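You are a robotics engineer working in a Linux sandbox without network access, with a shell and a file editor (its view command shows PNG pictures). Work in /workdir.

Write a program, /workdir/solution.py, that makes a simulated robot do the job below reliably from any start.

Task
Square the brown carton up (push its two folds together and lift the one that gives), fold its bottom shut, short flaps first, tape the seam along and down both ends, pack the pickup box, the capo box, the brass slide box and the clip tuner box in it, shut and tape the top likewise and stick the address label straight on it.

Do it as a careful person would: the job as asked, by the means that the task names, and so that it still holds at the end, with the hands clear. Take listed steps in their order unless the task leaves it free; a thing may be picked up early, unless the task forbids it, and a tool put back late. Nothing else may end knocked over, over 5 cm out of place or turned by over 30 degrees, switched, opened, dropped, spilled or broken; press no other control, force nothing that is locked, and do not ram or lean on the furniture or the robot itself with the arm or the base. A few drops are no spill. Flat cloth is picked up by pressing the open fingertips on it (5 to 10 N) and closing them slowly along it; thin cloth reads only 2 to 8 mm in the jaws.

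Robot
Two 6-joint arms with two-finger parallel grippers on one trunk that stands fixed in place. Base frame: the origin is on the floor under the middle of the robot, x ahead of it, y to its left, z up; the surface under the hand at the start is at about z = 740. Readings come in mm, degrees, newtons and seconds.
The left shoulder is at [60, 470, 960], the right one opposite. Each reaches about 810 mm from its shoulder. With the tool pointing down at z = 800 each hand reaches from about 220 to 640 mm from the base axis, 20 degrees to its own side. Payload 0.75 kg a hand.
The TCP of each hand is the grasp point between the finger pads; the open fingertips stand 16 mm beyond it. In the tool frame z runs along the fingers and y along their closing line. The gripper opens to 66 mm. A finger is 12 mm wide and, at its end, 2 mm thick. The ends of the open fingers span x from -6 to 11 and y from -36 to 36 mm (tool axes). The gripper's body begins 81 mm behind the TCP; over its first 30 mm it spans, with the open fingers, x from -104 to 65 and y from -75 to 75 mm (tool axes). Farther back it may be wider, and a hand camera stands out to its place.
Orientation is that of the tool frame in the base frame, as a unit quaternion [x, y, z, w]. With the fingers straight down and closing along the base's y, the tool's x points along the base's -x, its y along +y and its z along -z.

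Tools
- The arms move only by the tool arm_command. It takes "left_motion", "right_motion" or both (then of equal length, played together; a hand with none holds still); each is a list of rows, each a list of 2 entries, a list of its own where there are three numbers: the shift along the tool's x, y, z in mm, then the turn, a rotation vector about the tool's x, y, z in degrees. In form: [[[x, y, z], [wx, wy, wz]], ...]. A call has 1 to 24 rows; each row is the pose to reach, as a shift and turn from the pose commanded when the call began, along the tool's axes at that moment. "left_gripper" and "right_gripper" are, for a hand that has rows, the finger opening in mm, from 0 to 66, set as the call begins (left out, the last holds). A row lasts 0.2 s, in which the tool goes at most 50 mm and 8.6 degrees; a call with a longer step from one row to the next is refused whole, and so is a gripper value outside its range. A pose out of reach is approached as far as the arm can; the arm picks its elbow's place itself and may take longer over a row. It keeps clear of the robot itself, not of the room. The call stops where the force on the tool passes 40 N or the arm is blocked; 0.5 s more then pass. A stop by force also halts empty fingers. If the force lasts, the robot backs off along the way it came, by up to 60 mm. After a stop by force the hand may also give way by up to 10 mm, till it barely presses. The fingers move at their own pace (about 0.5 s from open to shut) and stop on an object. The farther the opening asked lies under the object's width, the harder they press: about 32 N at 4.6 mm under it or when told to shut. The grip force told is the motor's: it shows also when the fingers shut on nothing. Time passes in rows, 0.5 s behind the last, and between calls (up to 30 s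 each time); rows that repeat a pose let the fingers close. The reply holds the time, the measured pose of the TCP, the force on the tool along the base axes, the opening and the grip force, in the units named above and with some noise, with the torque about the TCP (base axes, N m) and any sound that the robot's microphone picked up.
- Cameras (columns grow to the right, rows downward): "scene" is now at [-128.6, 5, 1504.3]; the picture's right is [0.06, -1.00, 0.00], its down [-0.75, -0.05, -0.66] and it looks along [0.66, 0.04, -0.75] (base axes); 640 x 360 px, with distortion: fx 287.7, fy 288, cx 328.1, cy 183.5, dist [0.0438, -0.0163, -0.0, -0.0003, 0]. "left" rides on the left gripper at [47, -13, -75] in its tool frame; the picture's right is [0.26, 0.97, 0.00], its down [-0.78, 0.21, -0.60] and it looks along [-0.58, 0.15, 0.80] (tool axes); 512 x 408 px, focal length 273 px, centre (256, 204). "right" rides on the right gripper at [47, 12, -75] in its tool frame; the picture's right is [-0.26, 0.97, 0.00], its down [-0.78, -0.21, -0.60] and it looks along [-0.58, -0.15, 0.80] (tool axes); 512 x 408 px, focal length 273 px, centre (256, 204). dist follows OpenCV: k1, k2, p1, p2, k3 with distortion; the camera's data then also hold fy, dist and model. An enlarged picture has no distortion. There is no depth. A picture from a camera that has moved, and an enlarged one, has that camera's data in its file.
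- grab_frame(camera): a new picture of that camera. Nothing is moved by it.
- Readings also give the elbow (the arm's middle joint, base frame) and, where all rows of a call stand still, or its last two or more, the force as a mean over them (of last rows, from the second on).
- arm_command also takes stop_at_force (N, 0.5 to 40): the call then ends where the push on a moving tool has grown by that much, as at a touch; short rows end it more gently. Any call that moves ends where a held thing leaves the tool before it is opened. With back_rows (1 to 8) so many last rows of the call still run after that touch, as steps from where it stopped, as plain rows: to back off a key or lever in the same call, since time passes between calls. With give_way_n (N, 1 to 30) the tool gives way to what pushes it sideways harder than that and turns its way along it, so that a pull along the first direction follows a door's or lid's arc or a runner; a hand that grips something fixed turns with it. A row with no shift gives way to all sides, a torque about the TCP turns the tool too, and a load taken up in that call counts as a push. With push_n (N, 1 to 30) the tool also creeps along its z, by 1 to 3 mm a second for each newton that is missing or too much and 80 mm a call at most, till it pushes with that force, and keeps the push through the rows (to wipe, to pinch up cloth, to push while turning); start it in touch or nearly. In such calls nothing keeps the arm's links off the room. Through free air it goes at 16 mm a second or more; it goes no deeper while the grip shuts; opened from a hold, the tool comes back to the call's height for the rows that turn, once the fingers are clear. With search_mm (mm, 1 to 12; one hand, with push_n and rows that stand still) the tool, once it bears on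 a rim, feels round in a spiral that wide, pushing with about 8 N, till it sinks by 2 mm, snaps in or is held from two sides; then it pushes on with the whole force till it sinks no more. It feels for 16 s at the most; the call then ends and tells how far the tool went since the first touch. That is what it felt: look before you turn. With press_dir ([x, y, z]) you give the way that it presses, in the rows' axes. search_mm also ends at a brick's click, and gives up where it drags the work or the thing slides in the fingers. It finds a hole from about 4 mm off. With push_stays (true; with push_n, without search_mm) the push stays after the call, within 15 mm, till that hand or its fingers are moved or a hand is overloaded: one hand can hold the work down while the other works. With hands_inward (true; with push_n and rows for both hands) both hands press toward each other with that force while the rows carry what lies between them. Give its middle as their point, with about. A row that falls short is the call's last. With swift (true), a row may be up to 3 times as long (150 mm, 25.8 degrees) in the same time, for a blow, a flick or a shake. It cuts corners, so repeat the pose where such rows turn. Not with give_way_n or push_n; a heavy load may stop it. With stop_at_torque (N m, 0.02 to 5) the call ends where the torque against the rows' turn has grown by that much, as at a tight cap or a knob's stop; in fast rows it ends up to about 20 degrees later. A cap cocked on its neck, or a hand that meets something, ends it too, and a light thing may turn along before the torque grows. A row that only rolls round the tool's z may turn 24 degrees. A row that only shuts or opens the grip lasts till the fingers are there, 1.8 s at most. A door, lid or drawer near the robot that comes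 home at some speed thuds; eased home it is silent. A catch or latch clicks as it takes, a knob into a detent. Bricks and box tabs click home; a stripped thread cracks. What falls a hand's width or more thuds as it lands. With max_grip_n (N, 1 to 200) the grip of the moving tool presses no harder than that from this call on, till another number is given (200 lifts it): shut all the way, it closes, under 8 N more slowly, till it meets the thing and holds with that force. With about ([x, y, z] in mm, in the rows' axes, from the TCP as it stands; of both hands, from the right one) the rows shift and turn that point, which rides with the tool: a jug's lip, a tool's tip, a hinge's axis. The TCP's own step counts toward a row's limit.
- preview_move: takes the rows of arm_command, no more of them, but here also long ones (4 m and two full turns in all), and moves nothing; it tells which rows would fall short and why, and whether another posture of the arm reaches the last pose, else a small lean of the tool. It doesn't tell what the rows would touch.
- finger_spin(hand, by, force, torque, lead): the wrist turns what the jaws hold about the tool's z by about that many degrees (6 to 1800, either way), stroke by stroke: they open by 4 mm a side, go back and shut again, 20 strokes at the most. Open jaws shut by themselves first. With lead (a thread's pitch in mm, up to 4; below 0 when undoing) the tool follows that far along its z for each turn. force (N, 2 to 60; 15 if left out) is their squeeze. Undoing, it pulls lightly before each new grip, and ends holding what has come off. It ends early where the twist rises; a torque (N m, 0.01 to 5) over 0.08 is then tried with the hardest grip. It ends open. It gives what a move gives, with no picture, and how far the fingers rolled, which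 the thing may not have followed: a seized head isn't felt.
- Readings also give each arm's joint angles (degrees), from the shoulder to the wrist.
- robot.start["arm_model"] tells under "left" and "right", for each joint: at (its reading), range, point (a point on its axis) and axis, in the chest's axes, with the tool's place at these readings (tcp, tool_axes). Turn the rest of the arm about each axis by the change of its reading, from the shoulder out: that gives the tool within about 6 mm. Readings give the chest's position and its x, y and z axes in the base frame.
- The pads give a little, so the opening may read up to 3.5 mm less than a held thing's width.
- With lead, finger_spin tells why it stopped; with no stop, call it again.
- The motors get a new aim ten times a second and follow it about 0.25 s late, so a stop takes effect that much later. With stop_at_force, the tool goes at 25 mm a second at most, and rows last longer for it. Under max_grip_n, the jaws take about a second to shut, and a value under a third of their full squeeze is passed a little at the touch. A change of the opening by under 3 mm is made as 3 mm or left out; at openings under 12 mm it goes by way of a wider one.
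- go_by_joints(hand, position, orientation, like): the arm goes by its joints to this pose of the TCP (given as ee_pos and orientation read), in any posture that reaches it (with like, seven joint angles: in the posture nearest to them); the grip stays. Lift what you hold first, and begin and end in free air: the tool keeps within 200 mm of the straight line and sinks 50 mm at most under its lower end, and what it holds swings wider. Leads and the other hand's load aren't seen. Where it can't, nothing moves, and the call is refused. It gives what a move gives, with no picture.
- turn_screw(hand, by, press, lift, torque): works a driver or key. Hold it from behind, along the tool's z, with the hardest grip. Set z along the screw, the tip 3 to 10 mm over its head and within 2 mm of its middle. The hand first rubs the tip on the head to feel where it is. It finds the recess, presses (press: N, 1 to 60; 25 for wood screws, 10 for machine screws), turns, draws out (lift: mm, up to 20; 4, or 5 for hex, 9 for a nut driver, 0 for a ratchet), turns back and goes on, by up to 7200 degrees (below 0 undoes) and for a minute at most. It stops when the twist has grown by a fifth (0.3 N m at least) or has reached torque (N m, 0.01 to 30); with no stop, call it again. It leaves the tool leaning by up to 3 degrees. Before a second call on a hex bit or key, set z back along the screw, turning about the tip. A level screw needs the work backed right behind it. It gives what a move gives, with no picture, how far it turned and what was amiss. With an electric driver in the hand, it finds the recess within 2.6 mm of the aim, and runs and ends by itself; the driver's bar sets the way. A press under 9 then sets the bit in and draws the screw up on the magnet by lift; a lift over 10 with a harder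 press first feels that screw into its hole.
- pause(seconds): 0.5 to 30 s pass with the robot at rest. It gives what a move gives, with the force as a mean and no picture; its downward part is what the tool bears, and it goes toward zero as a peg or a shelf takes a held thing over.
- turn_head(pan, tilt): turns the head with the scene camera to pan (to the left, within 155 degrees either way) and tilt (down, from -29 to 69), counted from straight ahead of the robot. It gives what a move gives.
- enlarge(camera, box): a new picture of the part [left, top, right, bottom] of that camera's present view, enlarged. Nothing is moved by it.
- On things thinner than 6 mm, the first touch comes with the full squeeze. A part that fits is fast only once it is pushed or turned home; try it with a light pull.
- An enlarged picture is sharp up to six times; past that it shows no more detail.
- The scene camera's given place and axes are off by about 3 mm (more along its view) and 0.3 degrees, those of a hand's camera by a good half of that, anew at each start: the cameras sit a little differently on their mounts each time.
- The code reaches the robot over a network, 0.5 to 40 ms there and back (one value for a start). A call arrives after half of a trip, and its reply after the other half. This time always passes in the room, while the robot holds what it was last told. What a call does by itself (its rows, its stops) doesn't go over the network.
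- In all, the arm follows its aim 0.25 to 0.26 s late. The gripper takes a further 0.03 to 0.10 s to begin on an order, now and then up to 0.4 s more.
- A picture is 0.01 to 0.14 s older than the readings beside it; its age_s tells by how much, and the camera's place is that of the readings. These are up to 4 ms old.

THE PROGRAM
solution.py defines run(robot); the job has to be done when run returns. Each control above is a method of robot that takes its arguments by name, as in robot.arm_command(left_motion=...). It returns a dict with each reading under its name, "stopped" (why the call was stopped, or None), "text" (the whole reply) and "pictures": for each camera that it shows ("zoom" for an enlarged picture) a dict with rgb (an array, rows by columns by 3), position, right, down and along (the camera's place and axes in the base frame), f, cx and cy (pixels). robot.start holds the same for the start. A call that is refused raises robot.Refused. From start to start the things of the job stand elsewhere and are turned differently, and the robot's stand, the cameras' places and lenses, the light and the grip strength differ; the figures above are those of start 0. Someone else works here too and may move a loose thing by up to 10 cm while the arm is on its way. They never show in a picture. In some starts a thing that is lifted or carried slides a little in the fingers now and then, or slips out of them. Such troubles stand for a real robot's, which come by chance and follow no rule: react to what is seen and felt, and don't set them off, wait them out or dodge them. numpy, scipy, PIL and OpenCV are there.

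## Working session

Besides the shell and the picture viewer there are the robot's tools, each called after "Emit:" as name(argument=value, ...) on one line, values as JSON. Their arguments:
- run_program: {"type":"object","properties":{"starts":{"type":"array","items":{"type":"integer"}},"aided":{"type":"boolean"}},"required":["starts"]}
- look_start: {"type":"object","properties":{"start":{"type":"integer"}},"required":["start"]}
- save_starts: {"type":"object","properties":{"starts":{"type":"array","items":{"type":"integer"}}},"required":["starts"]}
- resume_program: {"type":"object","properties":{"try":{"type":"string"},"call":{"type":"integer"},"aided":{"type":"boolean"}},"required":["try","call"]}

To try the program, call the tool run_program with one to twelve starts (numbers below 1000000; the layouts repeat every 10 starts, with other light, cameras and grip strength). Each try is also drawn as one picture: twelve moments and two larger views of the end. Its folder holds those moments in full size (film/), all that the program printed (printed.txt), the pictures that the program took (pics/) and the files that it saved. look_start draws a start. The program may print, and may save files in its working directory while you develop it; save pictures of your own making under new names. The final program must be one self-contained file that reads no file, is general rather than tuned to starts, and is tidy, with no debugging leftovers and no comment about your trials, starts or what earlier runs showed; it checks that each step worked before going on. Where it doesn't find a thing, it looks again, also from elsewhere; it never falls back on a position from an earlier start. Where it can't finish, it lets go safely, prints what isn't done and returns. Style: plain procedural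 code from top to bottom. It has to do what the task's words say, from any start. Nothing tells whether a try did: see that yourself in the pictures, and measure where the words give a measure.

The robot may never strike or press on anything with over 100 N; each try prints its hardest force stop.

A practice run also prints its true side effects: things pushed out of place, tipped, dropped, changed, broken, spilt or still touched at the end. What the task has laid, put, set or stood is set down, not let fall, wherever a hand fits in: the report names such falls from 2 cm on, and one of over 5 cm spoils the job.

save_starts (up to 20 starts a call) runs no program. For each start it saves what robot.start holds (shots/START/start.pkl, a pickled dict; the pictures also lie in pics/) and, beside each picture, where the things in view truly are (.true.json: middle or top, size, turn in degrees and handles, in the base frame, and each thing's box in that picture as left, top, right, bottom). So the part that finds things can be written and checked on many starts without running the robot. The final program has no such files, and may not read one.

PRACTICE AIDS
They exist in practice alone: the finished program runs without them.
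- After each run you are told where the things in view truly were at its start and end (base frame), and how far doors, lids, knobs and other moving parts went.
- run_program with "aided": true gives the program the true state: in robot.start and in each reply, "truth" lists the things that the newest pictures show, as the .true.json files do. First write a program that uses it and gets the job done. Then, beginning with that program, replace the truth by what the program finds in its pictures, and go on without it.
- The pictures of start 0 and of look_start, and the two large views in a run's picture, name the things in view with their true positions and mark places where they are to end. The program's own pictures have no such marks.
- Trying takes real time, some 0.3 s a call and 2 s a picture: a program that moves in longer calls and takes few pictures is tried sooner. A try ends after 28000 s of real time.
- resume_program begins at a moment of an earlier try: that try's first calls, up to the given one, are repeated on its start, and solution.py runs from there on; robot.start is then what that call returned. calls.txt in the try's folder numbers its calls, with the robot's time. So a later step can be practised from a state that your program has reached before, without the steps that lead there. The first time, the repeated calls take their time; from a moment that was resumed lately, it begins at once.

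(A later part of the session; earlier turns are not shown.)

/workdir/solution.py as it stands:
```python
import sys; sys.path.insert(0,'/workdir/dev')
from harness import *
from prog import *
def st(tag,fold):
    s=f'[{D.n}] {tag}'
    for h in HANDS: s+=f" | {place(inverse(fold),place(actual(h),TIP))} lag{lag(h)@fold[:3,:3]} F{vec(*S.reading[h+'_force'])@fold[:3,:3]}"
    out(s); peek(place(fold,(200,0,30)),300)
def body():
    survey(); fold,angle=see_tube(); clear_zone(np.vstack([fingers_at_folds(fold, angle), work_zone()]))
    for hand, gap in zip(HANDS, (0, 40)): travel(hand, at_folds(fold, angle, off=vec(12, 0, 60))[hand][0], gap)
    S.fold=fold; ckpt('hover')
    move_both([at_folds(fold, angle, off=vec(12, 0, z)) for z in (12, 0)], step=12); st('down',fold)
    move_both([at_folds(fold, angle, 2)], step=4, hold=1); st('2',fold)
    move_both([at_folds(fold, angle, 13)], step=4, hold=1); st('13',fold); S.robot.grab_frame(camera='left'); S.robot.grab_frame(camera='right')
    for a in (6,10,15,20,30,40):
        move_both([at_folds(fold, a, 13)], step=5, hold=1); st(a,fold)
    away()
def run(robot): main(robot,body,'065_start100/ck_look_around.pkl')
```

```bash
cd /workdir; cat dev/harness.py; cat dev/l.sh; cat dev/m.py
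```

```text
"""dev harness: loads src/*.py as one module P, wraps the robot, checkpoints"""
import sys,os,glob,pickle,types,builtins,traceback,time
import numpy as np, cv2
np.set_printoptions(precision=1,suppress=True,linewidth=170)
def source(): return ''.join(open(f).read() for f in sorted(glob.glob('/workdir/src/*.py')))
def load():
    m=types.ModuleType('prog'); sys.modules['prog']=m; src=source(); fn=f'/tmp/prog_{os.getpid()}.py'; open(fn,'w').write(src)
    exec(compile(src,fn,'exec'),m.__dict__); return m
P=load(); S=P.S
def out(*a):
    with open('out.txt','a') as f: builtins.print(*a,file=f)
P.print=out
class D: n=0; truth={}; last={}; pics=[]; tag=''
class Proxy:
    def __init__(s,r): s._r=r; s.start=r.start; s.Refused=r.Refused
    def __getattr__(s,name):
        def f(**k):
            D.n+=1
            r=getattr(s._r,name)(**k)
            if r.get('stopped'): out(f'  [{D.n}] STOP',r['stopped'])
            for key in r:
                if 'out of reach' in key or key=='heard': out(f'  [{D.n}]',key,':',r[key])
            if 'truth' in r and r['pictures']:
                D.last={t['name'].replace('brown carton ',''):t for t in r['truth']}; D.truth.update(D.last)
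            if r['pictures']:
                with open('views.pkl','ab') as fh: pickle.dump(dict(n=D.n,tag=D.tag,png={k:cv2.imencode('.png',np.asarray(v['rgb']))[1] for k,v in r['pictures'].items()},truth=D.last if 'truth' in r else None,pic={k:{a:b for a,b in v.items() if a!='rgb'} for k,v in r['pictures'].items()},head_error=getattr(S,'head_error',None),joints=dict(getattr(S,'joints',{})),cam_error=P.camera_error(k['camera'],P.read_joints(k['camera'])) if k.get('camera') in getattr(S,'mount_error',{}) else np.eye(4)),fh)
            return r
        return f
def ckpt(name):
    d={k:v for k,v in vars(S).items() if k!='robot'}; d['reading']={k:v for k,v in d['reading'].items() if k!='pictures'}
    pickle.dump(dict(S=d,n=D.n,truth=D.truth),open(f'ck_{name}.pkl','wb')); out(f'CKPT {name} {D.n} t={S.reading["time_s"]}')
def restore(path,robot=None):
    d=pickle.load(open('/workdir/runs/'+path,'rb')); vars(S).update(d['S']); D.n=d['n']; D.truth=d['truth']; S.robot=robot
def main(robot,body,ck=None):
    robot=Proxy(robot)
    try:
        if ck: restore(ck,robot)
        else: P.begin(robot)
        body()
    except Exception: out(traceback.format_exc()[-900:])
def flaps():
    t=D.last; c=t.get('brown carton',{})
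    out('   T',' '.join(f"{''.join(w[0] for w in k.split())}={v['now']:.0f}" for k,v in t.items() if 'now' in v and abs(v['now'])>1.5 and k not in('back wall',)),'|',c.get('centre'),c.get('yaw'),c.get('tilt'),*[v for k,v in t.items() if 'tape' in k and 'gun' not in k])
def rep(tag='',hs=('left','right')):
    s=f'[{D.n}] {tag}'
    for h in hs:
        a,b=P.actual(h),P.aim(h); s+=f" | {h[0]} {a[:3,3]} e{a[:3,3]-b[:3,3]} r{P.turn_vector(a[:3,:3]@b[:3,:3].T)} gap{P.gap_of(h)}"
    out(s)
def views(run):
    """all pictures of a run as corrected views with truth"""
    from PIL import Image
    res=[]; files=sorted(glob.glob(f'/workdir/runs/{run}/pics/*.png'),key=lambda f:int(os.path.basename(f).split('_')[0])); files=[f for f in files if not os.path.basename(f).startswith('000')]
    with open(f'/workdir/runs/{run}/views.pkl','rb') as f:
        while 1:
            try: d=pickle.load(f)
            except EOFError: return res
            for k,p in d['pic'].items():
                rgb=cv2.imdecode(d['png'][k],1) if 'png' in d else np.array(Image.open(files.pop(0)).convert('RGB'))
                v=P.corrected(P.as_view(dict(p,rgb=rgb),k in('zoom','scene')),d['head_error'] if k in('zoom','scene') else d.get('cam_error',np.eye(4)))
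                v.n,v.tag,v.truth,v.kind,v.joints=d['n'],d['tag'],d['truth'],k,d['joints']; res.append(v)
class Fake:
    """ideal robot for dry runs of motions"""
    class Refused(Exception): pass
    def __init__(s,start): s.start=start; s.r={k:v for k,v in start.items() if k!='truth'}; s.r['pictures']={}; s.rows=0
    def put(s,h,T):
        q0=np.array(s.r[h+'_joint angles'])[P.READ_JOINTS]; q=P.joints_for(h,S.base[h]@T,q0)
        assert q is not None,'fake: out of reach'
        if abs(q-q0).max()>30: builtins.print('!! jump',h,q0,q,D.n)
        if ((q<P.LIMITS[0]+.2)|(q>P.LIMITS[1]-.2)).any(): builtins.print('!! limit',h,q,D.n)
        s.r[h+'_joint angles']=np.insert(q,2,0).tolist(); s.r[h+'_ee_pos']=T[:3,3].tolist(); s.r[h+'_orientation']=P.Rotation.from_matrix(T[:3,:3]).as_quat().tolist()
    def arm_command(s,**k):
        for h in P.HANDS:
            last=S.sent[h]
            if h+'_gripper' in k: s.r[h+'_finger_gap']=k[h+'_gripper']
            for d,w in k.get(h+'_motion',[]):
                T=S.sent[h]@P.pose(d,P.turn(np.array(w))); c=P.inverse(last)@T; last=T; s.rows+=1
                if np.linalg.norm(c[:3,3])>50 or np.linalg.norm(P.turn_vector(c[:3,:3]))>8.6: builtins.print('!! row too long',h,D.n)
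                s.put(h,T)
        return dict(s.r)
    def go_by_joints(s,hand,position,orientation,like): s.put(hand,P.pose(position,P.Rotation.from_quat(orientation).as_matrix())); return dict(s.r)
    def turn_head(s,**k): return dict(s.r)
    def pause(s,**k): return dict(s.r)
    def grab_frame(s,camera): return dict(s.r,pictures={camera:pickle.load(open('/workdir/shots/0/start.pkl','rb'))['pictures'][camera]})
    def enlarge(s,**k): return dict(s.r,pictures={'zoom':s.grab_frame('scene')['pictures']['scene']})

PAL=dict(table=(40,80,50),green=(0,255,0),blue=(0,80,255),red=(255,0,0),brown=(200,160,110),orange=(255,120,0),yellow=(255,255,0),white=(255,255,255),dark=(70,70,70))
def seg(v):
    im=np.zeros_like(v.rgb); im[:]=(120,0,120)
    for k,m in P.colours(v).items(): im[m]=PAL[k]
    return im
def draw(v,faces,col=(0,255,255),im=None,k=1):
    if im is None: im=cv2.resize(v.rgb,None,fx=k,fy=k,interpolation=cv2.INTER_CUBIC)
    cv2.polylines(im,list(np.round(((P.project(v,faces)+.5)*k-.5)*16).astype(np.int32)),True,col,1,cv2.LINE_AA,4); return im
def sheet(ims,cols,sc=1,fn='/workdir/tmp/a.png'):
    h=max(i.shape[0] for i in ims); w=max(i.shape[1] for i in ims); M=np.zeros((-(-len(ims)//cols)*h,cols*w,3),np.uint8)
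    for k,i in enumerate(ims): M[k//cols*h:k//cols*h+i.shape[0],k%cols*w:k%cols*w+i.shape[1]]=i
    cv2.imwrite(fn,cv2.resize(M,None,fx=sc,fy=sc,interpolation=cv2.INTER_AREA)[...,::-1])
def away(): S.robot.turn_head(pan=150,tilt=-25)
def replay(V):
    """make look() return the saved view whose centre is nearest to the point"""
    def look(p,h):
        return min(V,key=lambda v:np.linalg.norm(P.project(v,p)-(320,179))+300*abs(np.log(358*P.place(P.inverse(v.frame),p)[2]/v.f/h)))
    P.look=look
def brief(x):
    if isinstance(x,np.ndarray) and x.shape==(4,4): return f'({x[0,3]:.0f},{x[1,3]:.0f},{x[2,3]:.0f}|{P.bearing(x[:,0]):.1f})'
    if isinstance(x,(tuple,list)): return '['+' '.join(map(brief,x[:6]))+']'
    if isinstance(x,np.ndarray): return str(x) if x.size<7 else '..'
    if isinstance(x,float): return f'{x:.2f}'
    return '..' if isinstance(x,types.SimpleNamespace) or callable(x) or isinstance(x,types.GeneratorType) else str(x)
def spy(*names,after=None,pic=None):
    for name in names:
        def w(*a,_f=getattr(P,name),_n=name,**k):
            r=_f(*a,**k); out(f'[{D.n}] {_n}',*map(brief,a),'->',brief(r))
            if after: after()
            return r
        setattr(P,name,w)
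def peek(p=None,h=420):
    D.tag='peek'; P.look(P.vec(S.work[0,3],-40,860) if p is None else P.vec(*p),h); D.tag=''; flaps()
def steps(*names):
    for n in names:
        f,*a=n if isinstance(n,tuple) else (n,)
        getattr(P,f)(*a); ckpt(f+''.join(str(int(x)) for x in a))
#!/bin/bash
# l.sh [n]: out.txt of the last batch
cd /workdir; N=${1:-$(ls runs | sort -V | tail -1 | cut -d_ -f1)}; for d in runs/${N}_*; do echo "== $d"; cat $d/out.txt | grep -v "${2:-zzzz}" | cut -c1-${3:-190}; done
#!/usr/bin/env python3
"""montage: m.py out cols scale files..."""
import sys
from PIL import Image, ImageDraw
out=sys.argv[1]; cols=int(sys.argv[2]); sc=float(sys.argv[3]); fs=sys.argv[4:]
ims=[Image.open(f).convert('RGB') for f in fs]
w=int(max(i.width for i in ims)*sc); h=int(max(i.height for i in ims)*sc)
rows=(len(ims)+cols-1)//cols
M=Image.new('RGB',(w*cols,h*rows))
for k,(i,f) in enumerate(zip(ims,fs)):
    i=i.resize((int(i.width*sc),int(i.height*sc)),Image.LANCZOS)
    d=ImageDraw.Draw(i); t=f.split('/')[-1][:-4]; d.rectangle([0,0,6*len(t)+4,11],fill=(0,0,0)); d.text((2,0),t,fill=(255,255,0))
    M.paste(i,((k%cols)*w,(k//cols)*h))
M.save(out)
```

```bash
cd /workdir; cat src/20_cam.py src/30_see.py src/40_find.py src/50_boxes.py
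```

```text
# ---------------------------------------------------------------- cameras

def as_view(picture, from_head=True):
    rotation = Rotation.from_matrix(np.column_stack([picture[k] for k in ("right", "down", "along")])).as_matrix()
    return SimpleNamespace(rgb=np.asarray(picture["rgb"]), frame=pose(picture["position"], rotation),
                           f=picture["f"], centre=vec(picture["cx"], picture["cy"]) - 0.5, from_head=from_head)


def corrected(view, error):
    return SimpleNamespace(**{**vars(view), "frame": error @ view.frame})


def project(view, points):
    local = place(inverse(view.frame), points)
    return view.centre + view.f * local[..., :2] / np.maximum(local[..., 2:], 1)


def on_plane(view, pixels, point, normal=UP):
    """Where the rays through the pixels meet a plane."""
    flat = (np.asarray(pixels, float) - view.centre) / view.f
    rays = flat @ view.frame[:3, :2].T + view.frame[:3, 2]
    origin = view.frame[:3, 3]
    return origin + rays * ((point - origin) @ normal / (rays @ normal))[..., None]


def look(point, height):
    """An enlarged picture from the head camera that is so many mm high at a point."""
    size = np.array(S.head.rgb.shape[1::-1])
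    half = size * min(height * S.head.f / place(inverse(S.head.frame), point)[2] / size[1], 1) / 2
    middle = np.clip(project(S.head, point), half, size - half)
    reply = S.robot.enlarge(camera="scene", box=[int(v) for v in np.r_[middle - half, middle + half]])
    return corrected(as_view(reply["pictures"]["zoom"]), S.head_error)


def camera_error(hand, joints):
    return tool_pose(hand, joints + S.offset[hand]) @ S.mount_error[hand] @ inverse(read_pose(hand, joints))


def hand_look(hand):
    """A picture from a hand's camera, with the place where that camera truly is."""
    view = as_view(S.robot.grab_frame(camera=hand)["pictures"][hand], False)
    return corrected(view, camera_error(hand, read_joints(hand)))


def grey(view):
    return cv2.cvtColor(view.rgb, cv2.COLOR_RGB2GRAY)


def local_contrast(image):
    mean = cv2.GaussianBlur(image.astype(np.float32), (0, 0), 8)
    return np.clip(128 + 200 * (image - mean) / (mean + 10), 0, 255).astype(np.uint8)


# ---------------------------------------------------------------- calibration

LEAFLET_LEAN = 30
# Places and rolls of a hand's camera, on its own side, from which it looks at the leaflet.
STATIONS = (((430, 50, 1000), 135), ((300, 100, 1150), 180), ((300, 100, 1150), 0), ((300, 300, 980), -90),
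            ((430, 330, 1100), 180), ((430, 330, 1100), 90), ((300, 300, 980), 90))


def find_leaflet():
    """The middle of the leaflet: the densest patch of print behind the work."""
    view = look(vec(730, 0, 860), 560)
    corners = cv2.goodFeaturesToTrack(local_contrast(grey(view)), 400, 0.05, 3)[:, 0]
    points = on_plane(view, corners, UP * 870)
    near = np.linalg.norm(points[:, None] - points, axis=2) < 220
    return np.median(points[near[near.sum(1).argmax()]], axis=0)


def match_print(reference, view):
    """Pixels of the same flat print in two pictures, or None."""
    first, second = grey(reference), grey(view)
    sift = cv2.SIFT_create(2000, contrastThreshold=0.02)
    (keys_a, marks_a), (keys_b, marks_b) = sift.detectAndCompute(first, None), sift.detectAndCompute(second, None)
    pairs = [m for m, n in cv2.BFMatcher().knnMatch(marks_b, marks_a, k=2) if m.distance < 0.8 * n.distance]
    here = np.float32([keys_a[m.trainIdx].pt for m in pairs])
    there = np.float32([keys_b[m.queryIdx].pt for m in pairs])
    corners = cv2.goodFeaturesToTrack(first, 400, 0.03, 6)[:, 0]
    for tolerance in (2.0, 0.6, 0.6):
        mapping, fits = cv2.findHomography(here, there, cv2.RANSAC, tolerance) if len(here) >= 15 else (None, None)
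        if mapping is None or fits.sum() < 15:
            return None
        result = here[fits[:, 0] > 0], there[fits[:, 0] > 0]
        warped = cv2.warpPerspective(second, mapping, first.shape[::-1], flags=cv2.WARP_INVERSE_MAP | cv2.INTER_CUBIC)
        moved, found, error = cv2.calcOpticalFlowPyrLK(local_contrast(cv2.GaussianBlur(first, (0, 0), 0.9)),
                                                       local_contrast(warped), corners, None, maxLevel=1)
        good = (found[:, 0] > 0) & (error[:, 0] < 15)
        here, there = corners[good], cv2.perspectiveTransform(moved[None], mapping)[0][good]
    return result if len(result[0]) >= 30 else None


def fit_errors(reference, middle, shots, touches):
    """Find the errors of the head camera and of each arm's mount, joints and camera. Returns the misfit in pixels."""
    spread = np.r_[3, 3, 3, 0.3, 0.3, 0.3, 30, 0.1, 100,
                   [2, 1, 1, 4, 4, 4, 2, 2, 2, 0.2, 0.2, 0.2, 4, 4, 4, 0.5, 0.5, 0.5] * 2]

    def adopt(values):
        x = values * spread
        S.head_error = pose(reference.frame[:3, 3] + x[:3], turn(x[3:6])) @ pose(-reference.frame[:3, 3])
        for hand, y in zip(HANDS, x[9:].reshape(2, 18)):
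            S.joints[hand], S.offset[hand] = S.joints[hand] + y[:6] - S.offset[hand], y[:6]
            S.mount_error[hand] = pose(y[6:9], turn(y[9:12]))
            S.base[hand] = pose(shoulder(hand) + y[12:15], turn(y[15:])) @ pose(-shoulder(hand))
        leaning = turn(UP, x[6]) @ turn(Y, LEAFLET_LEAN + x[7])
        return middle + leaning[:, 0] * x[8], leaning

    def printed(pixels, point, leaning):
        return on_plane(corrected(reference, S.head_error), pixels, point, leaning[:, 0])

    def misfit(values):
        plane = adopt(values)
        errors = [(project(corrected(view, camera_error(hand, joints)), printed(here, *plane)) - there).ravel()
                  * 6 / np.sqrt(len(here)) for hand, joints, view, here, there in shots]
        heights = [place(tool_pose(hand, joints + S.offset[hand]), TIP)[2] - TABLE for hand, joints in touches]
        return np.r_[values, heights, np.concatenate(errors)]

    values = least_squares(misfit, least_squares(misfit, np.zeros(len(spread))).x, loss="soft_l1").x
    point, leaning = adopt(values)
    centre = printed(np.vstack([shot[3] for shot in shots]), point, leaning).mean(0)
    S.leaflet = flat_pose(*(centre - leaning[:, 2] * (centre[2] - TABLE) / leaning[2, 2])[:2], bearing(leaning[:, 0]))
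    return np.linalg.norm(misfit(values)[len(values) + len(touches):]) / 6 / np.sqrt(len(shots))


def shoot_leaflet(hand, reference, middle):
    """Pictures of the leaflet from a hand in several postures, matched with the head camera's."""
    shots = []
    for (x, y, z), roll in STATIONS:
        eye = vec(min(x, middle[0] - 290), y * SIDE[hand] + middle[1] / 2, z)
        camera = pose(eye, axes(middle - eye, -UP) @ turn(UP, roll * SIDE[hand]))
        joints = joints_for(hand, camera @ inverse(S.mount[hand]))
        if joint_margin(hand, joints) > 3 and room_for(hand, [joints]) > 20:
            travel(hand, joints, gap=66)
            view = as_view(S.robot.grab_frame(camera=hand)["pictures"][hand], False)
            matched = match_print(reference, view)
            if matched:
                shots.append((hand, read_joints(hand), view, *matched))
    park(hand)
    return shots


def feel_table(hand):
    """Joint readings at which the fingertips rest on bare spots of the table."""
    touches = []
    for wish in ((300, 250), (560, 250)):
        view = look(vec(440, 330 * SIDE[hand], TABLE), 520)
        bare = cv2.distanceTransform(colours(view)["table"].astype(np.uint8), cv2.DIST_L2, 3)
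        spots = on_plane(view, np.argwhere(bare > 26)[::5, ::-1], UP * TABLE)
        for spot in sorted(spots, key=lambda spot: np.linalg.norm(spot[:2] - vec(1, SIDE[hand]) * wish))[:300]:
            above = tip_at(spot + UP * 110, pointing(0))
            if joint_margin(hand, joints_for(hand, above)) > 3 and room_for(hand, [joints_for(hand, above)]) > 15:
                travel(hand, above, gap=0)
                if not nudge(hand, -UP * 92, step=12):
                    push(hand, -UP, 3, hold=12)
                    touches += [(hand, read_joints(hand))] * bool(abs(place(actual(hand), TIP)[2] - TABLE) < 14)
                move(**{hand: above})
                break
        park(hand)
    return touches


def calibrate():
    """Find how far the arms truly are from their readings, by the leaflet's print and the table's top."""
    S.blocks["things"] = block(flat_pose(600, 0, 0), (900, 1400, 90))
    park(*HANDS)
    S.robot.turn_head(pan=0, tilt=45)
    S.head = as_view(S.robot.grab_frame(camera="scene")["pictures"]["scene"])
    S.white = white_point(look(vec(480, 0, TABLE), 900))
    for _ in range(3):
        S.head_error = np.eye(4)
        middle = find_leaflet()
        S.blocks["leaflet"] = block(flat_pose(middle[0] + 20, middle[1], 0), (260, 480, 270))
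        reference = look(middle, 420)
        shots = [shoot_leaflet(hand, reference, middle) for hand in HANDS]
        if min(map(len, shots)) >= 4 and fit_errors(reference, middle, sum(shots, []), []) < 1.5:
            break
    else:
        raise Failed("the arms could not be calibrated on the leaflet")
    S.blocks["leaflet"] = block(S.leaflet @ pose(0, turn(Y, LEAFLET_LEAN)) @ pose(X * 80), (160, 480, 315))
    fit_errors(reference, middle, sum(shots, []), feel_table("left") + feel_table("right"))
    del S.blocks["things"]

# ---------------------------------------------------------------- colours and outlines

# Ranges of hue (degrees) and saturation, in logarithmic colour ratios with white at zero.
COLOURS = {"table": (-175, -130, 0.16, 0.37), "green": (-165, -128, 0.37, 9), "blue": (115, 160, 0.2, 9),
           "red": (-25, 12, 0.45, 9), "brown": (-80, -38, 0.21, 0.56), "orange": (-68, -45, 0.56, 9),
           "yellow": (-90, -70, 0.6, 9)}


def colour_ratios(view):
    light = np.log(cv2.GaussianBlur(view.rgb.astype(np.float32), (0, 0), 0.8) + 4)
    return np.dstack([light[..., 0] - light[..., 1], light[..., 2] - light[..., 1], light[..., 1]])


def white_point(view):
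    """The colour ratios and brightness that white has in a picture, judged by the green table."""
    ratios = colour_ratios(view)
    return np.median(ratios[(ratios[..., 0] < -0.11) & (ratios[..., 1] < 0)], axis=0) + (0.23, 0.12, 0.84)


def colours(view):
    """A mask for each colour, and for white and dark."""
    ratios = colour_ratios(view) - (S.white if view.from_head else white_point(view))
    hue, strength = np.degrees(np.arctan2(ratios[..., 1], ratios[..., 0])), np.hypot(ratios[..., 0], ratios[..., 1])
    masks = {name: (hue > a) & (hue <= b) & (strength > c) & (strength <= d) for name, (a, b, c, d) in COLOURS.items()}
    masks["white"] = (strength < 0.16) & (ratios[..., 2] > -0.35)
    masks["dark"] = (strength < 0.2) & (ratios[..., 2] < -0.85) & ~masks["table"]
    return masks


def prism(outline, low, high):
    """The faces of a prism over a convex outline with an even number of corners, as quadrangles."""
    bottom, top = (np.c_[outline, np.full(len(outline), z)] for z in (low, high))
    sides = [[bottom[i - 1], bottom[i], top[i], top[i - 1]] for i in range(len(outline))]
    caps = [ring[[i, i + 1, -i - 2, -i - 1]] for ring in (bottom, top) for i in range(len(outline) // 2 - 1)]
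    return np.array(sides + caps)


def cuboid(size, x=0.0, y=0.0, low=0.0):
    return prism(vec([1, 1], [-1, 1], [-1, -1], [1, -1]) * size[:2] / 2 + (x, y), low, low + size[2])


def drum(x, y, radius, low, high):
    angles = np.arange(0, 360, 22.5)
    return prism(np.c_[x + radius * cos(angles), y + radius * sin(angles)], low, high)


def outline(view, faces):
    """The pixels that these faces cover."""
    mask = np.zeros(view.rgb.shape[:2], np.uint8)
    for corners in np.round(project(view, faces) * 16).clip(-1e6, 1e6).astype(np.int32):
        cv2.fillConvexPoly(mask, corners, 1, cv2.LINE_8, 4)
    return mask


def covered(view, faces, weights):
    """The sum of the weights over the pixels that the faces cover."""
    mask = outline(view, faces)
    return cv2.mean(weights, mask)[0] * cv2.countNonZero(mask)


def climb(merit, start, steps, rounds=2):
    """The values near start with the highest merit; steps gives the scale of each."""
    best = np.array(start, float)
    for k in range(rounds):
        simplex = np.vstack([np.zeros(len(best)), np.eye(len(best)) * (-0.5) ** k])
        found = minimize(lambda x: -merit(best + x * steps), simplex[0], method="Nelder-Mead",
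                         options={"initial_simplex": simplex, "xatol": 0.03, "fatol": 1e9, "adaptive": True})
        best = best + found.x * steps
    return best, -found.fun


def blobs(view, mask, height, least):
    """The patches of a mask that cover at least so many mm^2 of a level plane, largest first, as points."""
    mask = cv2.morphologyEx(mask.astype(np.uint8), cv2.MORPH_OPEN, np.ones((2, 2)))
    mask = cv2.morphologyEx(mask, cv2.MORPH_CLOSE, np.ones((5, 5)))
    found = []
    for contour in cv2.findContours(mask, cv2.RETR_EXTERNAL, cv2.CHAIN_APPROX_NONE)[0]:
        points = on_plane(view, contour[:, 0], UP * height)[:, :2].astype(np.float32)
        found.append((cv2.contourArea(points), points))
    return [points for area, points in sorted(found, key=lambda entry: -entry[0]) if area >= least]


def rectangle(points):
    """The middle, length, width and bearing of the smallest rectangle round the points."""
    middle, (a, b), angle = cv2.minAreaRect(points)
    return vec(*middle), max(a, b), min(a, b), angle if a >= b else angle + 90


# ---------------------------------------------------------------- the things on the table

BOXES = {"pickup": ("blue", vec(95, 54, 36)), "capo": ("red", vec(95, 50, 26)),
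         "clip tuner": ("green", vec(68, 52, 30)), "brass slide": ("yellow", vec(72, 34, 34))}
LABEL, LABEL_HEIGHT = vec(114, 76, 0), 815.0
# The tape gun's frame has its origin in the roller, x from the handle to the roller, z along the axle.
ROLL_AT = vec(-106, 59, 0)
ROLL, HANDLE = drum(*ROLL_AT[:2], 54, -24, 24), cuboid(vec(126, 22, 32), -229, 33.6, -16)


def evidence(masks, *names):
    """Per pixel: 1 for these colours, 0 for print and for what may be the robot, -1 for other colours."""
    mine = np.any([masks[name] for name in names], axis=0)
    foreign = np.any([masks[name] for name in COLOURS if name not in names], axis=0)
    return mine.astype(np.float32) - foreign


def fit_lying(view, parts, guesses):
    """The place on the table where parts, each a pair of faces and pixel weights, fit best, and how well."""
    def merit(values):
        return sum(covered(view, place(flat_pose(*values), faces), weights) for faces, weights in parts)

    values, score = climb(merit, max(guesses, key=merit), vec(5, 5, 5))
    frame = flat_pose(*values)
    seen = sum(covered(view, place(frame, faces), np.maximum(np.abs(weights), 0.2)) for faces, weights in parts)
    return frame, score / max(seen, 1)


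def on_table(points, margin=0):
    """Whether a patch lies on the part of the table that is in front of the leaflet or beside it."""
    middle = np.r_[points.mean(0), TABLE]
    ahead, aside, _ = place(inverse(S.leaflet), middle)
    return 150 < middle[0] < 850 and abs(middle[1]) < 680 and (ahead < -margin or abs(aside) > 230 + ahead * 0.25)


def find_box(view, name, floor=TABLE):
    """The pose and size of a box as it lies, on whichever face, or None."""
    colour, size = BOXES[name]
    weights = evidence(colours(view), colour)
    if S.gun is not None:
        weights[outline(view, place(S.gun, np.vstack([ROLL, HANDLE * (1.02, 1, 1.3)]))) > 0] = 0
    found = []
    for points in [points for points in blobs(view, weights > 0, floor + 15, 700) if on_table(points)][:2]:
        hull = cv2.convexHull(points)[:, 0]
        weights[cv2.erode(outline(view, [np.c_[hull, np.full(len(hull), floor + 15)]]), np.ones((5, 5))) > 0] = 1
        guesses = [np.r_[points.mean(0) + (shift, 0), yaw] for yaw in range(0, 180, 15) for shift in (0, -15)]
        for bonus, lying in ((1.05, size), (1, size[[0, 2, 1]]), (1, size[[1, 2, 0]])):
            faces = cuboid(lying, low=floor - TABLE)
            frame, quality = fit_lying(view, [(faces, weights)], guesses)
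            found.append((bonus * covered(view, place(frame, faces), weights), quality, frame, lying))
    _, quality, frame, lying = max(found, key=lambda entry: entry[0], default=(0, 0, None, None))
    return block(shifted(frame, UP * (floor - TABLE)), lying) if quality > 0.6 else None


def find_gun(view):
    """The pose of the tape gun lying on its side, or None."""
    masks = colours(view)
    for points in blobs(view, masks["orange"], TABLE + 30, 4000)[:1]:
        level = pose(UP * 29 - ROLL_AT)
        parts = [(place(level, ROLL), evidence(masks, "orange", "red")), (place(level, HANDLE), evidence(masks, "red"))]
        frame, quality = fit_lying(view, parts, [np.r_[points.mean(0), yaw] for yaw in range(0, 360, 5)])
        if quality > 0.6:
            return frame @ level
    return None


def find_label(view):
    """The middle of the label on its feeder, with x from the free end into the feeder, or None."""
    masks = colours(view)
    for points in blobs(view, masks["white"], LABEL_HEIGHT, 6000):
        middle, length, width, yaw = rectangle(points)
        if abs(length - LABEL[0]) < 15 and abs(width - LABEL[1]) < 15 and on_table(points, 40):
            weights = np.where(masks["white"], 1, -1).astype(np.float32)
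            weights[outline(view, place(flat_pose(*middle, yaw, LABEL_HEIGHT), cuboid(LABEL * 0.88))) > 0] = 1
            frame = fit_lying(view, [(cuboid(LABEL, low=LABEL_HEIGHT - TABLE), weights)], [np.r_[middle, yaw]])[0]
            feeder = cuboid(vec(120, 118, 75), 26)
            body = (~(masks["table"] | masks["white"])).astype(np.float32) - masks["table"]
            frame = max((frame, frame @ flat_pose(0, 0, 180, 0)), key=lambda end: covered(view, place(end, feeder), body))
            return shifted(frame, UP * (LABEL_HEIGHT - TABLE))
    return None


def seek(finder, near=None, height=520):
    """What the finder sees: near a point first, then anywhere on the table, at last from the hands."""
    for point in [near] * (near is not None) + [vec(440, y, TABLE) for y in (0, -360, 360)]:
        found = finder(look(point, height if point is near else 520))
        if found is not None:
            return found
    for hand in [hand for hand in HANDS if hand not in S.busy]:
        for y in (380, 150):
            travel(hand, pose((330, y * SIDE[hand], 1050), pointing(-SIDE[hand] * 30, 10)), gap=66)
            found = finder(hand_look(hand))
            park(hand)
            if found is not None:
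                return found
    return None


def note_gun(frame):
    S.gun = frame
    S.blocks["roll"] = block(frame @ pose(ROLL_AT - UP * 29), (104, 104, 54))
    S.blocks["handle"] = block(frame @ pose((-231, 33.6, -29)), (130, 22, 46))
    S.blocks["roller"] = block(frame @ pose((-25, 15, -29)), (80, 60, 56))


def survey():
    """Find the tape gun, the label and the boxes that are not packed yet."""
    park(*HANDS)
    views = [look(vec(440, y, TABLE), 520) for y in (-360, 360)]

    def locate(name, finder, views):
        found = next((found for found in map(finder, views) if found is not None), None)
        found = seek(finder) if found is None else found
        need(found is not None, f"the {name} was not found")
        return found

    note_gun(locate("tape gun", find_gun, views))
    S.label = locate("label", find_label, views[::-1])
    S.blocks["feeder"] = block(S.label @ pose((24, 0, TABLE - LABEL_HEIGHT)), (124, 118, 75))
    for name in S.unpacked:
        S.blocks[name] = locate(name + " box", lambda view: find_box(view, name), views)


# ---------------------------------------------------------------- moving the boxes

def corners_of(item):
    frame, size = item
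    return place(frame, cuboid(size)[-2:].reshape(-1, 3))


def rim_of(item):
    """Points along a block's upper and lower edges."""
    corners = corners_of(item).reshape(2, 4, 3)
    return np.linspace(corners, np.roll(corners, 1, axis=1), 4, endpoint=False).reshape(-1, 3)


def box_grips(size):
    """Tool poses, in a box's frame, that grip it across its width; the plainest come first."""
    return [flat_pose(0, 0, end, 0) @ tip_at(vec(share * size[0], 0, max(size[2] - 22, 13)), pointing(0, pitch))
            for pitch in (0, 12, 24, 36) for share in (0, 0.14, -0.14, 0.28, -0.28) for end in (0, 180)]


def can_lower(hand, tool, height, gap, blocks, room=2):
    """Whether the hand, that far open, can come straight down to the pose from that height."""
    points = np.vstack([place(shifted(tool, UP * z), hand_points(gap)) for z in range(0, height + 1, 20)])
    return path_joints(hand, [shifted(tool, UP * height), tool])[1] > 3 and clearance(points, blocks) > room


def plan_carry(name, goals):
    """A hand, its grip on the box, and the first of the goals (pose, height to come from) that it can take it to."""
    frame, size = S.blocks[name]
    others = [item for key, item in S.blocks.items() if key != name]
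    picks = [(hand, held) for held in box_grips(size) for hand in HANDS
             if can_lower(hand, frame @ held, 60, size[1] + 10, others)]
    for goal, height in goals:
        for hand, held in picks:
            if can_lower(hand, goal @ held, height, size[1] + 8, others):
                return hand, held, goal, height
    return None


def pick_box(name, hand, held):
    """Look at the box from above, grip it and lift it. False if it is no longer there or was missed."""
    frame, size = S.blocks[name]
    travel(hand, shifted(frame @ held, UP * 60), gap=66)
    for height in (60, 30):
        move(**{hand: shifted(frame @ held, UP * height)}, step=15)
        seen = find_box(hand_look(hand), name)
        if seen is None or np.any(seen[1] != size):
            return False
        yaw = wrap(bearing(seen[0][:, 0]) - bearing(frame[:, 0]), 180)
        if np.linalg.norm(seen[0][:3, 3] - frame[:3, 3]) > 10 or abs(yaw) > 10:
            return False
        frame = flat_pose(*seen[0][:2, 3], bearing(frame[:, 0]) + yaw)
    stopped = move(**{hand: [shifted(frame @ held, UP * 28), frame @ held]}, step=8, grips={hand: min(size[1] + 12, 66)})
    if not stopped and lag(hand)[2] < 5:
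        grip(hand, 0)
    if abs(gap_of(hand) - size[1] + 1) > 5:
        grip(hand, 66)
        nudge(hand, UP * 60, step=15)
        return False
    S.held[hand], S.load[hand] = place(inverse(held), rim_of(block(np.eye(4), size))), (1.0, TIP)
    del S.blocks[name]
    nudge(hand, UP * 60, step=15)
    return True


def empty_hand(hand):
    S.held[hand], S.load[hand], S.contact[hand] = np.zeros((0, 3)), (0.0, TIP), TIP


def carry_box(name, hand, held, goal, height):
    """Take a box to the goal and set it down there. False if it has to be looked for again."""
    size = S.blocks[name][1]
    if not pick_box(name, hand, held):
        return False
    travel(hand, shifted(goal @ held, UP * height), pace=0.7)
    kept = abs(gap_of(hand) - size[1] + 1) < 5
    if kept:
        move(**{hand: shifted(goal @ held, UP * 12)}, step=15)
        move(**{hand: shifted(goal @ held, -UP)}, step=5)
        grip(hand, min(size[1] + 10, 66))
        S.blocks[name] = block(goal, size)
    empty_hand(hand)
    move(**{hand: shifted(goal @ held, UP * height)})
    return kept


def free_spots(name, zone):
    """Places on the bare table, away from the zone's points, where a box could wait; the nearest come first."""
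    frame, size = S.blocks[name]
    view = look(vec(440, np.sign(frame[1, 3]) * 360, TABLE), 620)
    masks = colours(view)
    bare = cv2.dilate(masks["table"].astype(np.uint8), np.ones((3, 3))) | outline(view, place(frame, cuboid(size + 8)))
    others = [item for key, item in S.blocks.items() if key not in (name, "table")]
    spots = [vec(x, y * np.sign(frame[1, 3]), TABLE) for x in range(260, 660, 20) for y in range(120, 620, 20)]
    for spot in sorted(spots, key=lambda spot: np.linalg.norm(spot - frame[:3, 3])):
        for yaw in (0, 90, 45, 135):
            goal = flat_pose(*spot[:2], yaw)
            points = rim_of(block(goal, size + (10, 30, 0)))
            pixels = project(view, points[points[:, 2] < TABLE + 1]).astype(int)
            if ((pixels >= 0) & (pixels < bare.shape[::-1])).all() and bare[pixels[:, 1], pixels[:, 0]].all() \
                    and clearance(points, others) > 8 and clearance(zone, [block(goal, size)]) > 16:
                yield goal, 60


def clear_zone(zone):
    """Set aside the boxes that lie at these points."""
    for _ in range(12):
        in_the_way = [name for name in S.unpacked if clearance(zone, [S.blocks[name]]) < 7]
        if not in_the_way:
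            return
        for name in in_the_way:
            plan = plan_carry(name, free_spots(name, zone))
            if plan:
                carry_box(name, *plan)
                break
        else:
            break
        survey()
    raise Failed("no room could be made for the carton")
```

```bash
cd /workdir; cat runs/066_start100/out.txt | cut -c1-260
```

```text
CKPT hover 99 t=198.9
[100] down | [-18.2  -0.8   0.6] lag[-2.1 -0.8 -0.3] F[-4.3 -4.1  5. ] | [428.8  -0.5   2.5] lag[-0.1 -0.5  0.5] F[-0.8  0.9  3.1]
   T lw=2 | [452.0, 88.0, 742.0] -81.0 0
[102] 2 | [-9.2  4.3  0.6] lag[-5.1  4.1 -0.4] F[-11.9  -6.8  10.3] | [410.1  -1.6   2. ] lag[-6.6 -1.5  0. ] F[  4.3 -10.1   2.7]
   T lw=2 | [451.0, 92.0, 742.0] -81.0 0
[104] 13 | [-4.6  3.1  0.6] lag[-0.6  3.1 -0.4] F[-19.3  -1.4   2.2] | [409.3  -1.3   2.3] lag[-7.4 -1.3  0.2] F[16.1  2.2 -1.4]
   T lw=2 | [450.0, 93.0, 742.0] -81.0 0
[108] 6 | [-4.1  2.3  0.7] lag[-0.1  2.3 -0.2] F[-9.1  4.5  2.3] | [409.4  -3.    9. ] lag[-6.6 -2.9 -0.8] F[14.   0.5 -4.5]
   T rw=2 lw=2 | [450.0, 92.0, 744.0] -81.0 1
[110] 10 | [-5.1  1.9  0.6] lag[-1.1  1.8 -0.4] F[-8.7  3.3  4. ] | [407.8  -2.2  21.9] lag[-6.5 -2.1  0.4] F[14.6 -1.5 -4.5]
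   T rw=2 lw=2 | [449.0, 93.0, 748.0] -81.0 3
[112] 15 | [-5.7  1.8  0.5] lag[-1.7  1.8 -0.5] F[-9.6  2.6  6.1] | [405.8  -1.9  36.2] lag[-5.4 -1.9  0.2] F[14.4 -1.  -3.9]
   T rw=2 lw=2 | [449.0, 94.0, 752.0] -81.0 5
[114] 20 | [-5.8  1.8  0.5] lag[-1.8  1.8 -0.5] F[-10.    1.2   5.7] | [403.5  -1.6  52.4] lag[-3.4 -1.7  2.2] F[15.4 -1.2 -2.6]
   T rw=2 lw=2 | [449.0, 95.0, 757.0] -81.0 7
[116] 30 | [-7.1  1.9  0.6] lag[-3.2  1.9 -0.4] F[-10.5   0.7   6.2] | [397.    0.8  80.4] lag[2.7 0.7 3.4] F[18.3 -3.  -0.4]
   T lw=2 rw=2 | [449.0, 97.0, 765.0] -81.0 11
[118] 40 | [-8.9  2.8  0.6] lag[-4.8  2.8 -0.3] F[-15.   -0.    8.6] | [388.9   6.  107.7] lag[11.4  5.7  6.4] F[20.5 -2.8  0.3]
   T lw=2 rw=2 | [451.0, 101.0, 773.0] -80.0 15
```

```bash
cd /workdir; ls runs | sort -V | head -30 | tr '\n' ' '; echo; ls runs/011_start0; cat runs/011_start0/solution.py | head -60; cat runs/011_start0/out.txt | cut -c1-230 | head -60
```

```text
002_start0 003_start0 004_start0 005_start3 006_start3 007_start3 008_start3 009_start3 010_start0 011_start0 012_start0 013_start0 014_start0 015_start0 016_start0 017_start0 018_start0 019_start0 020_start0 021_start0 022_start0 023_start0 024_start0 025_start0 026_start0 027_start0 028_start0 029_start0 030_start0 031_start0 
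calls.txt
film
film.png
log.pkl
out.txt
pics
printed.txt
solution.py
import sys; sys.path.insert(0,'/workdir/dev')
from lib import *
def folds():
    c=g.truth['brown carton']; a=np.radians(c['yaw']); u=A(np.cos(a),np.sin(a),0); C=A(*c['centre'][:2],740)
    return C-120*u,C+290*u,u,c['yaw']
def ori(kind,yaw,pitch,s):
    return tool(yaw,pitch)@Rz({'x-':0,'y':s*90}[kind])
def look(): zoom(A(450,50,820),240); tru()
def run(robot):
    init(robot)
    head(0,45)
    L,Rr,u,yaw=folds()
    RL=ori('y',yaw,32,-1); RR=ori('x-',yaw+180,5,1)
    up=A(0,0,1)
    goto(tip(L-15*u+up*80,RL),tip(Rr+15*u+up*80,RR),lg=0,rg=40)
    goto(tip(L-15*u+up*12,RL),tip(Rr+15*u+up*12,RR))
    PL,PR=tip(L-2*u,RL),tip(Rr+8*u+up*2,RR)
    move(lean('left',tip(L-15*u,RL),-6*up),lean('right',tip(Rr+15*u+up*2,RR),-3*up),step=10); rep('down')
    move(lean('left',PL,6*u-4*up),lean('right',PR,-6*u-2*up),step=10); rep('6')
    for F,z in ((8,10),(10,15),(12,20),(15,25),(18,25)):
        r=move(lean('left',PL,F*u-up*3),lean('right',(PR[0]+up*z,RR),-F*u+2*up),step=5,hold=4); rep(F); look()
        if g.truth['left wall']['now']>7: break
    arc=lambda th:(PR[0]+170*(-u*(1-np.cos(np.radians(th)))+up*np.sin(np.radians(th))),RR)
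    for th,F in ((20,8),(35,4),(50,3),(70,2),(90,2)):
        RL=ori('y',yaw,32+th/90*13,-1)
        r=move(lean('left',tip(L-2*u,RL),F*u-up*3),lean('right',arc(th),-F*u),step=10,hold=2); rep(th); look()
    ckpt('sq90')
    move(right=[arc(70),arc(50),sh('right',u*120)],step=10); look()
    call('pause',seconds=10); look()
[9] down | l p[428.2 230.4 751.3] e[ 2.6 -1.6  3.7] r[-0.3 -0.3  0.2] F[-5.1  2.8  5.1] gap0.0 | r p[ 496.7 -215.   757.9] e[-1.2  0.9  3.8] r[ 0.3  0.2 -0.2] F[-6.5 -3.6  6. ] gap40.0
[10] 6 | l p[426.7 213.  752.7] e[1.7 5.7 0.3] r[0.2 0.3 0.4] F[-7.2  5.   3.4] gap0.0 | r p[ 498. -212.  758.] e[  9.4 -22.4   0.7] r[-0.5  0.6 -1.9] F[ -3.5 -11.3   8.5] gap40.6
[11] 8 | l p[430.  213.8 752.8] e[ 5.8 10.6 -1.7] r[ 0.7 -0.2  1.2] F[-3.3  7.6  1.7] gap0.0 | r p[ 496.1 -211.4  759.3] e[  8.1 -29.8 -13.9] r[-1.4  1.8 -2.9] F[-0.3 -9.7 -3.1] gap40.0
   T  lw=2 ltf=0 bw=178 rbf=-0 lbf=0 ftf=0 bbf=0 btf=0 fbf=0 | carton ([447.0, 87.0, 742.0], -81.0, 0) | inside [403.0, 80.0, 829.0]
[13] 10 | l p[429.7 213.9 752.8] e[ 6.9 14.5 -2.7] r[ 0.7 -0.1  1.3] F[-3.8  7.9  0.1] gap0.0 | r p[ 495.8 -210.9  761.9] e[ 11.2 -35.6 -17. ] r[-1.7  1.9 -3.5] F[  1.5 -10.2  -4.3] gap40.0
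   T  lw=2 ltf=0 bw=178 rbf=-0 lbf=0 ftf=0 bbf=0 btf=0 fbf=0 | carton ([446.0, 87.0, 743.0], -80.0, 1) | inside [402.0, 80.0, 830.0]
[15] 12 | l p[430.1 214.2 752.6] e[ 8.8 18.5 -3.9] r[1.  0.  1.9] F[-2.8 11.8  1. ] gap0.0 | r p[ 498.  -209.8  769.1] e[ 16.9 -40.7 -15.4] r[-1.8  1.5 -4.3] F[ 7.2 -9.6 -4.6] gap40.0
   T  lw=6 ltf=0 bw=174 rbf=-0 lbf=0 ftf=0 bbf=0 btf=0 fbf=0 | carton ([446.0, 87.0, 742.0], -80.0, 0) | inside [402.0, 79.0, 828.0]
[17] 15 | l p[430.  213.8 752.8] e[11.  23.6 -5.3] r[1.1 0.2 2.5] F[-3.8 14.   2.5] gap0.0 | r p[ 497.  -209.4  774. ] e[ 21.3 -49.6 -16.5] r[-2.4  1.7 -5. ] F[  4.1 -13.8  -3.1] gap40.0
   T  lw=7 ltf=0 bw=173 rbf=-0 lbf=0 ftf=0 bbf=0 btf=0 fbf=0 | carton ([445.0, 87.0, 742.0], -80.0, 0) | inside [402.0, 79.0, 828.0]
[19] 20 | l p[432.7 214.1 754.1] e[ 8.7 10.2  0.1] r[ 0.7 -0.3  1. ] F[0.  5.5 2.6] gap0.0 | r p[ 495.5 -204.7  802.7] e[ 11.5 -32.6 -15.9] r[-1.3  1.6 -3.2] F[ 0.1 -9.9 -4. ] gap40.0
   T  lw=14 ltf=0 bw=166 rbf=-0 lbf=0 ftf=0 bbf=0 btf=0 fbf=0 | carton ([448.0, 87.0, 745.0], -80.0, 1) | inside [403.0, 81.0, 831.0]
[21] 35 | l p[432.6 216.8 752.7] e[5.8 5.  1.1] r[ 0.3 -0.4  0.8] F[-1.9  5.1  3.2] gap0.0 | r p[ 498.8 -193.4  842.6] e[ 11.9 -28.9 -14. ] r[-1.2  1.4 -2.9] F[ 0.9 -9.4 -2.8] gap40.0
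   T  lw=14 ltf=0 bw=166 rbf=-0 lbf=0 ftf=0 bbf=0 btf=0 fbf=0 | carton ([449.0, 90.0, 756.0], -80.0, 7) | inside [404.0, 93.0, 842.0]
[23] 50 | l p[433.2 218.9 751.8] e[5.8 4.8 1.1] r[ 0.2 -0.2  0.7] F[-1.1  3.1  2.4] gap0.0 | r p[ 491.2 -152.7  883.5] e[  7.9 -14.6  -5.5] r[-0.5  0.8 -1.2] F[-5.9 -7.8 -2.1] gap40.0
   T  lw=46 ltf=0 bw=134 rbf=-0 lbf=0 ftf=0 bbf=0 btf=0 fbf=0 | carton ([450.0, 91.0, 744.0], -80.0, 1) | inside [406.0, 85.0, 831.0]
[25] 70 | l p[430.9 215.9 751.9] e[ 2.9 -0.7  2.3] r[ 0.2 -0.2 -0.1] F[-0.1  0.5  1.3] gap0.0 | r p[ 482.9 -100.3  919.9] e[ 6.3 -9.4  1.7] r[-0.1  0.5 -0.9] F[-10.4 -11.3  -2.1] gap40.0
   T  lw=69 rw=69 ltf=0 bw=111 lbf=0 rbf=-0 rtf=-0 ftf=0 bbf=0 | carton ([450.0, 87.0, 745.0], -79.0, 1) | inside [406.0, 80.0, 832.0]
```

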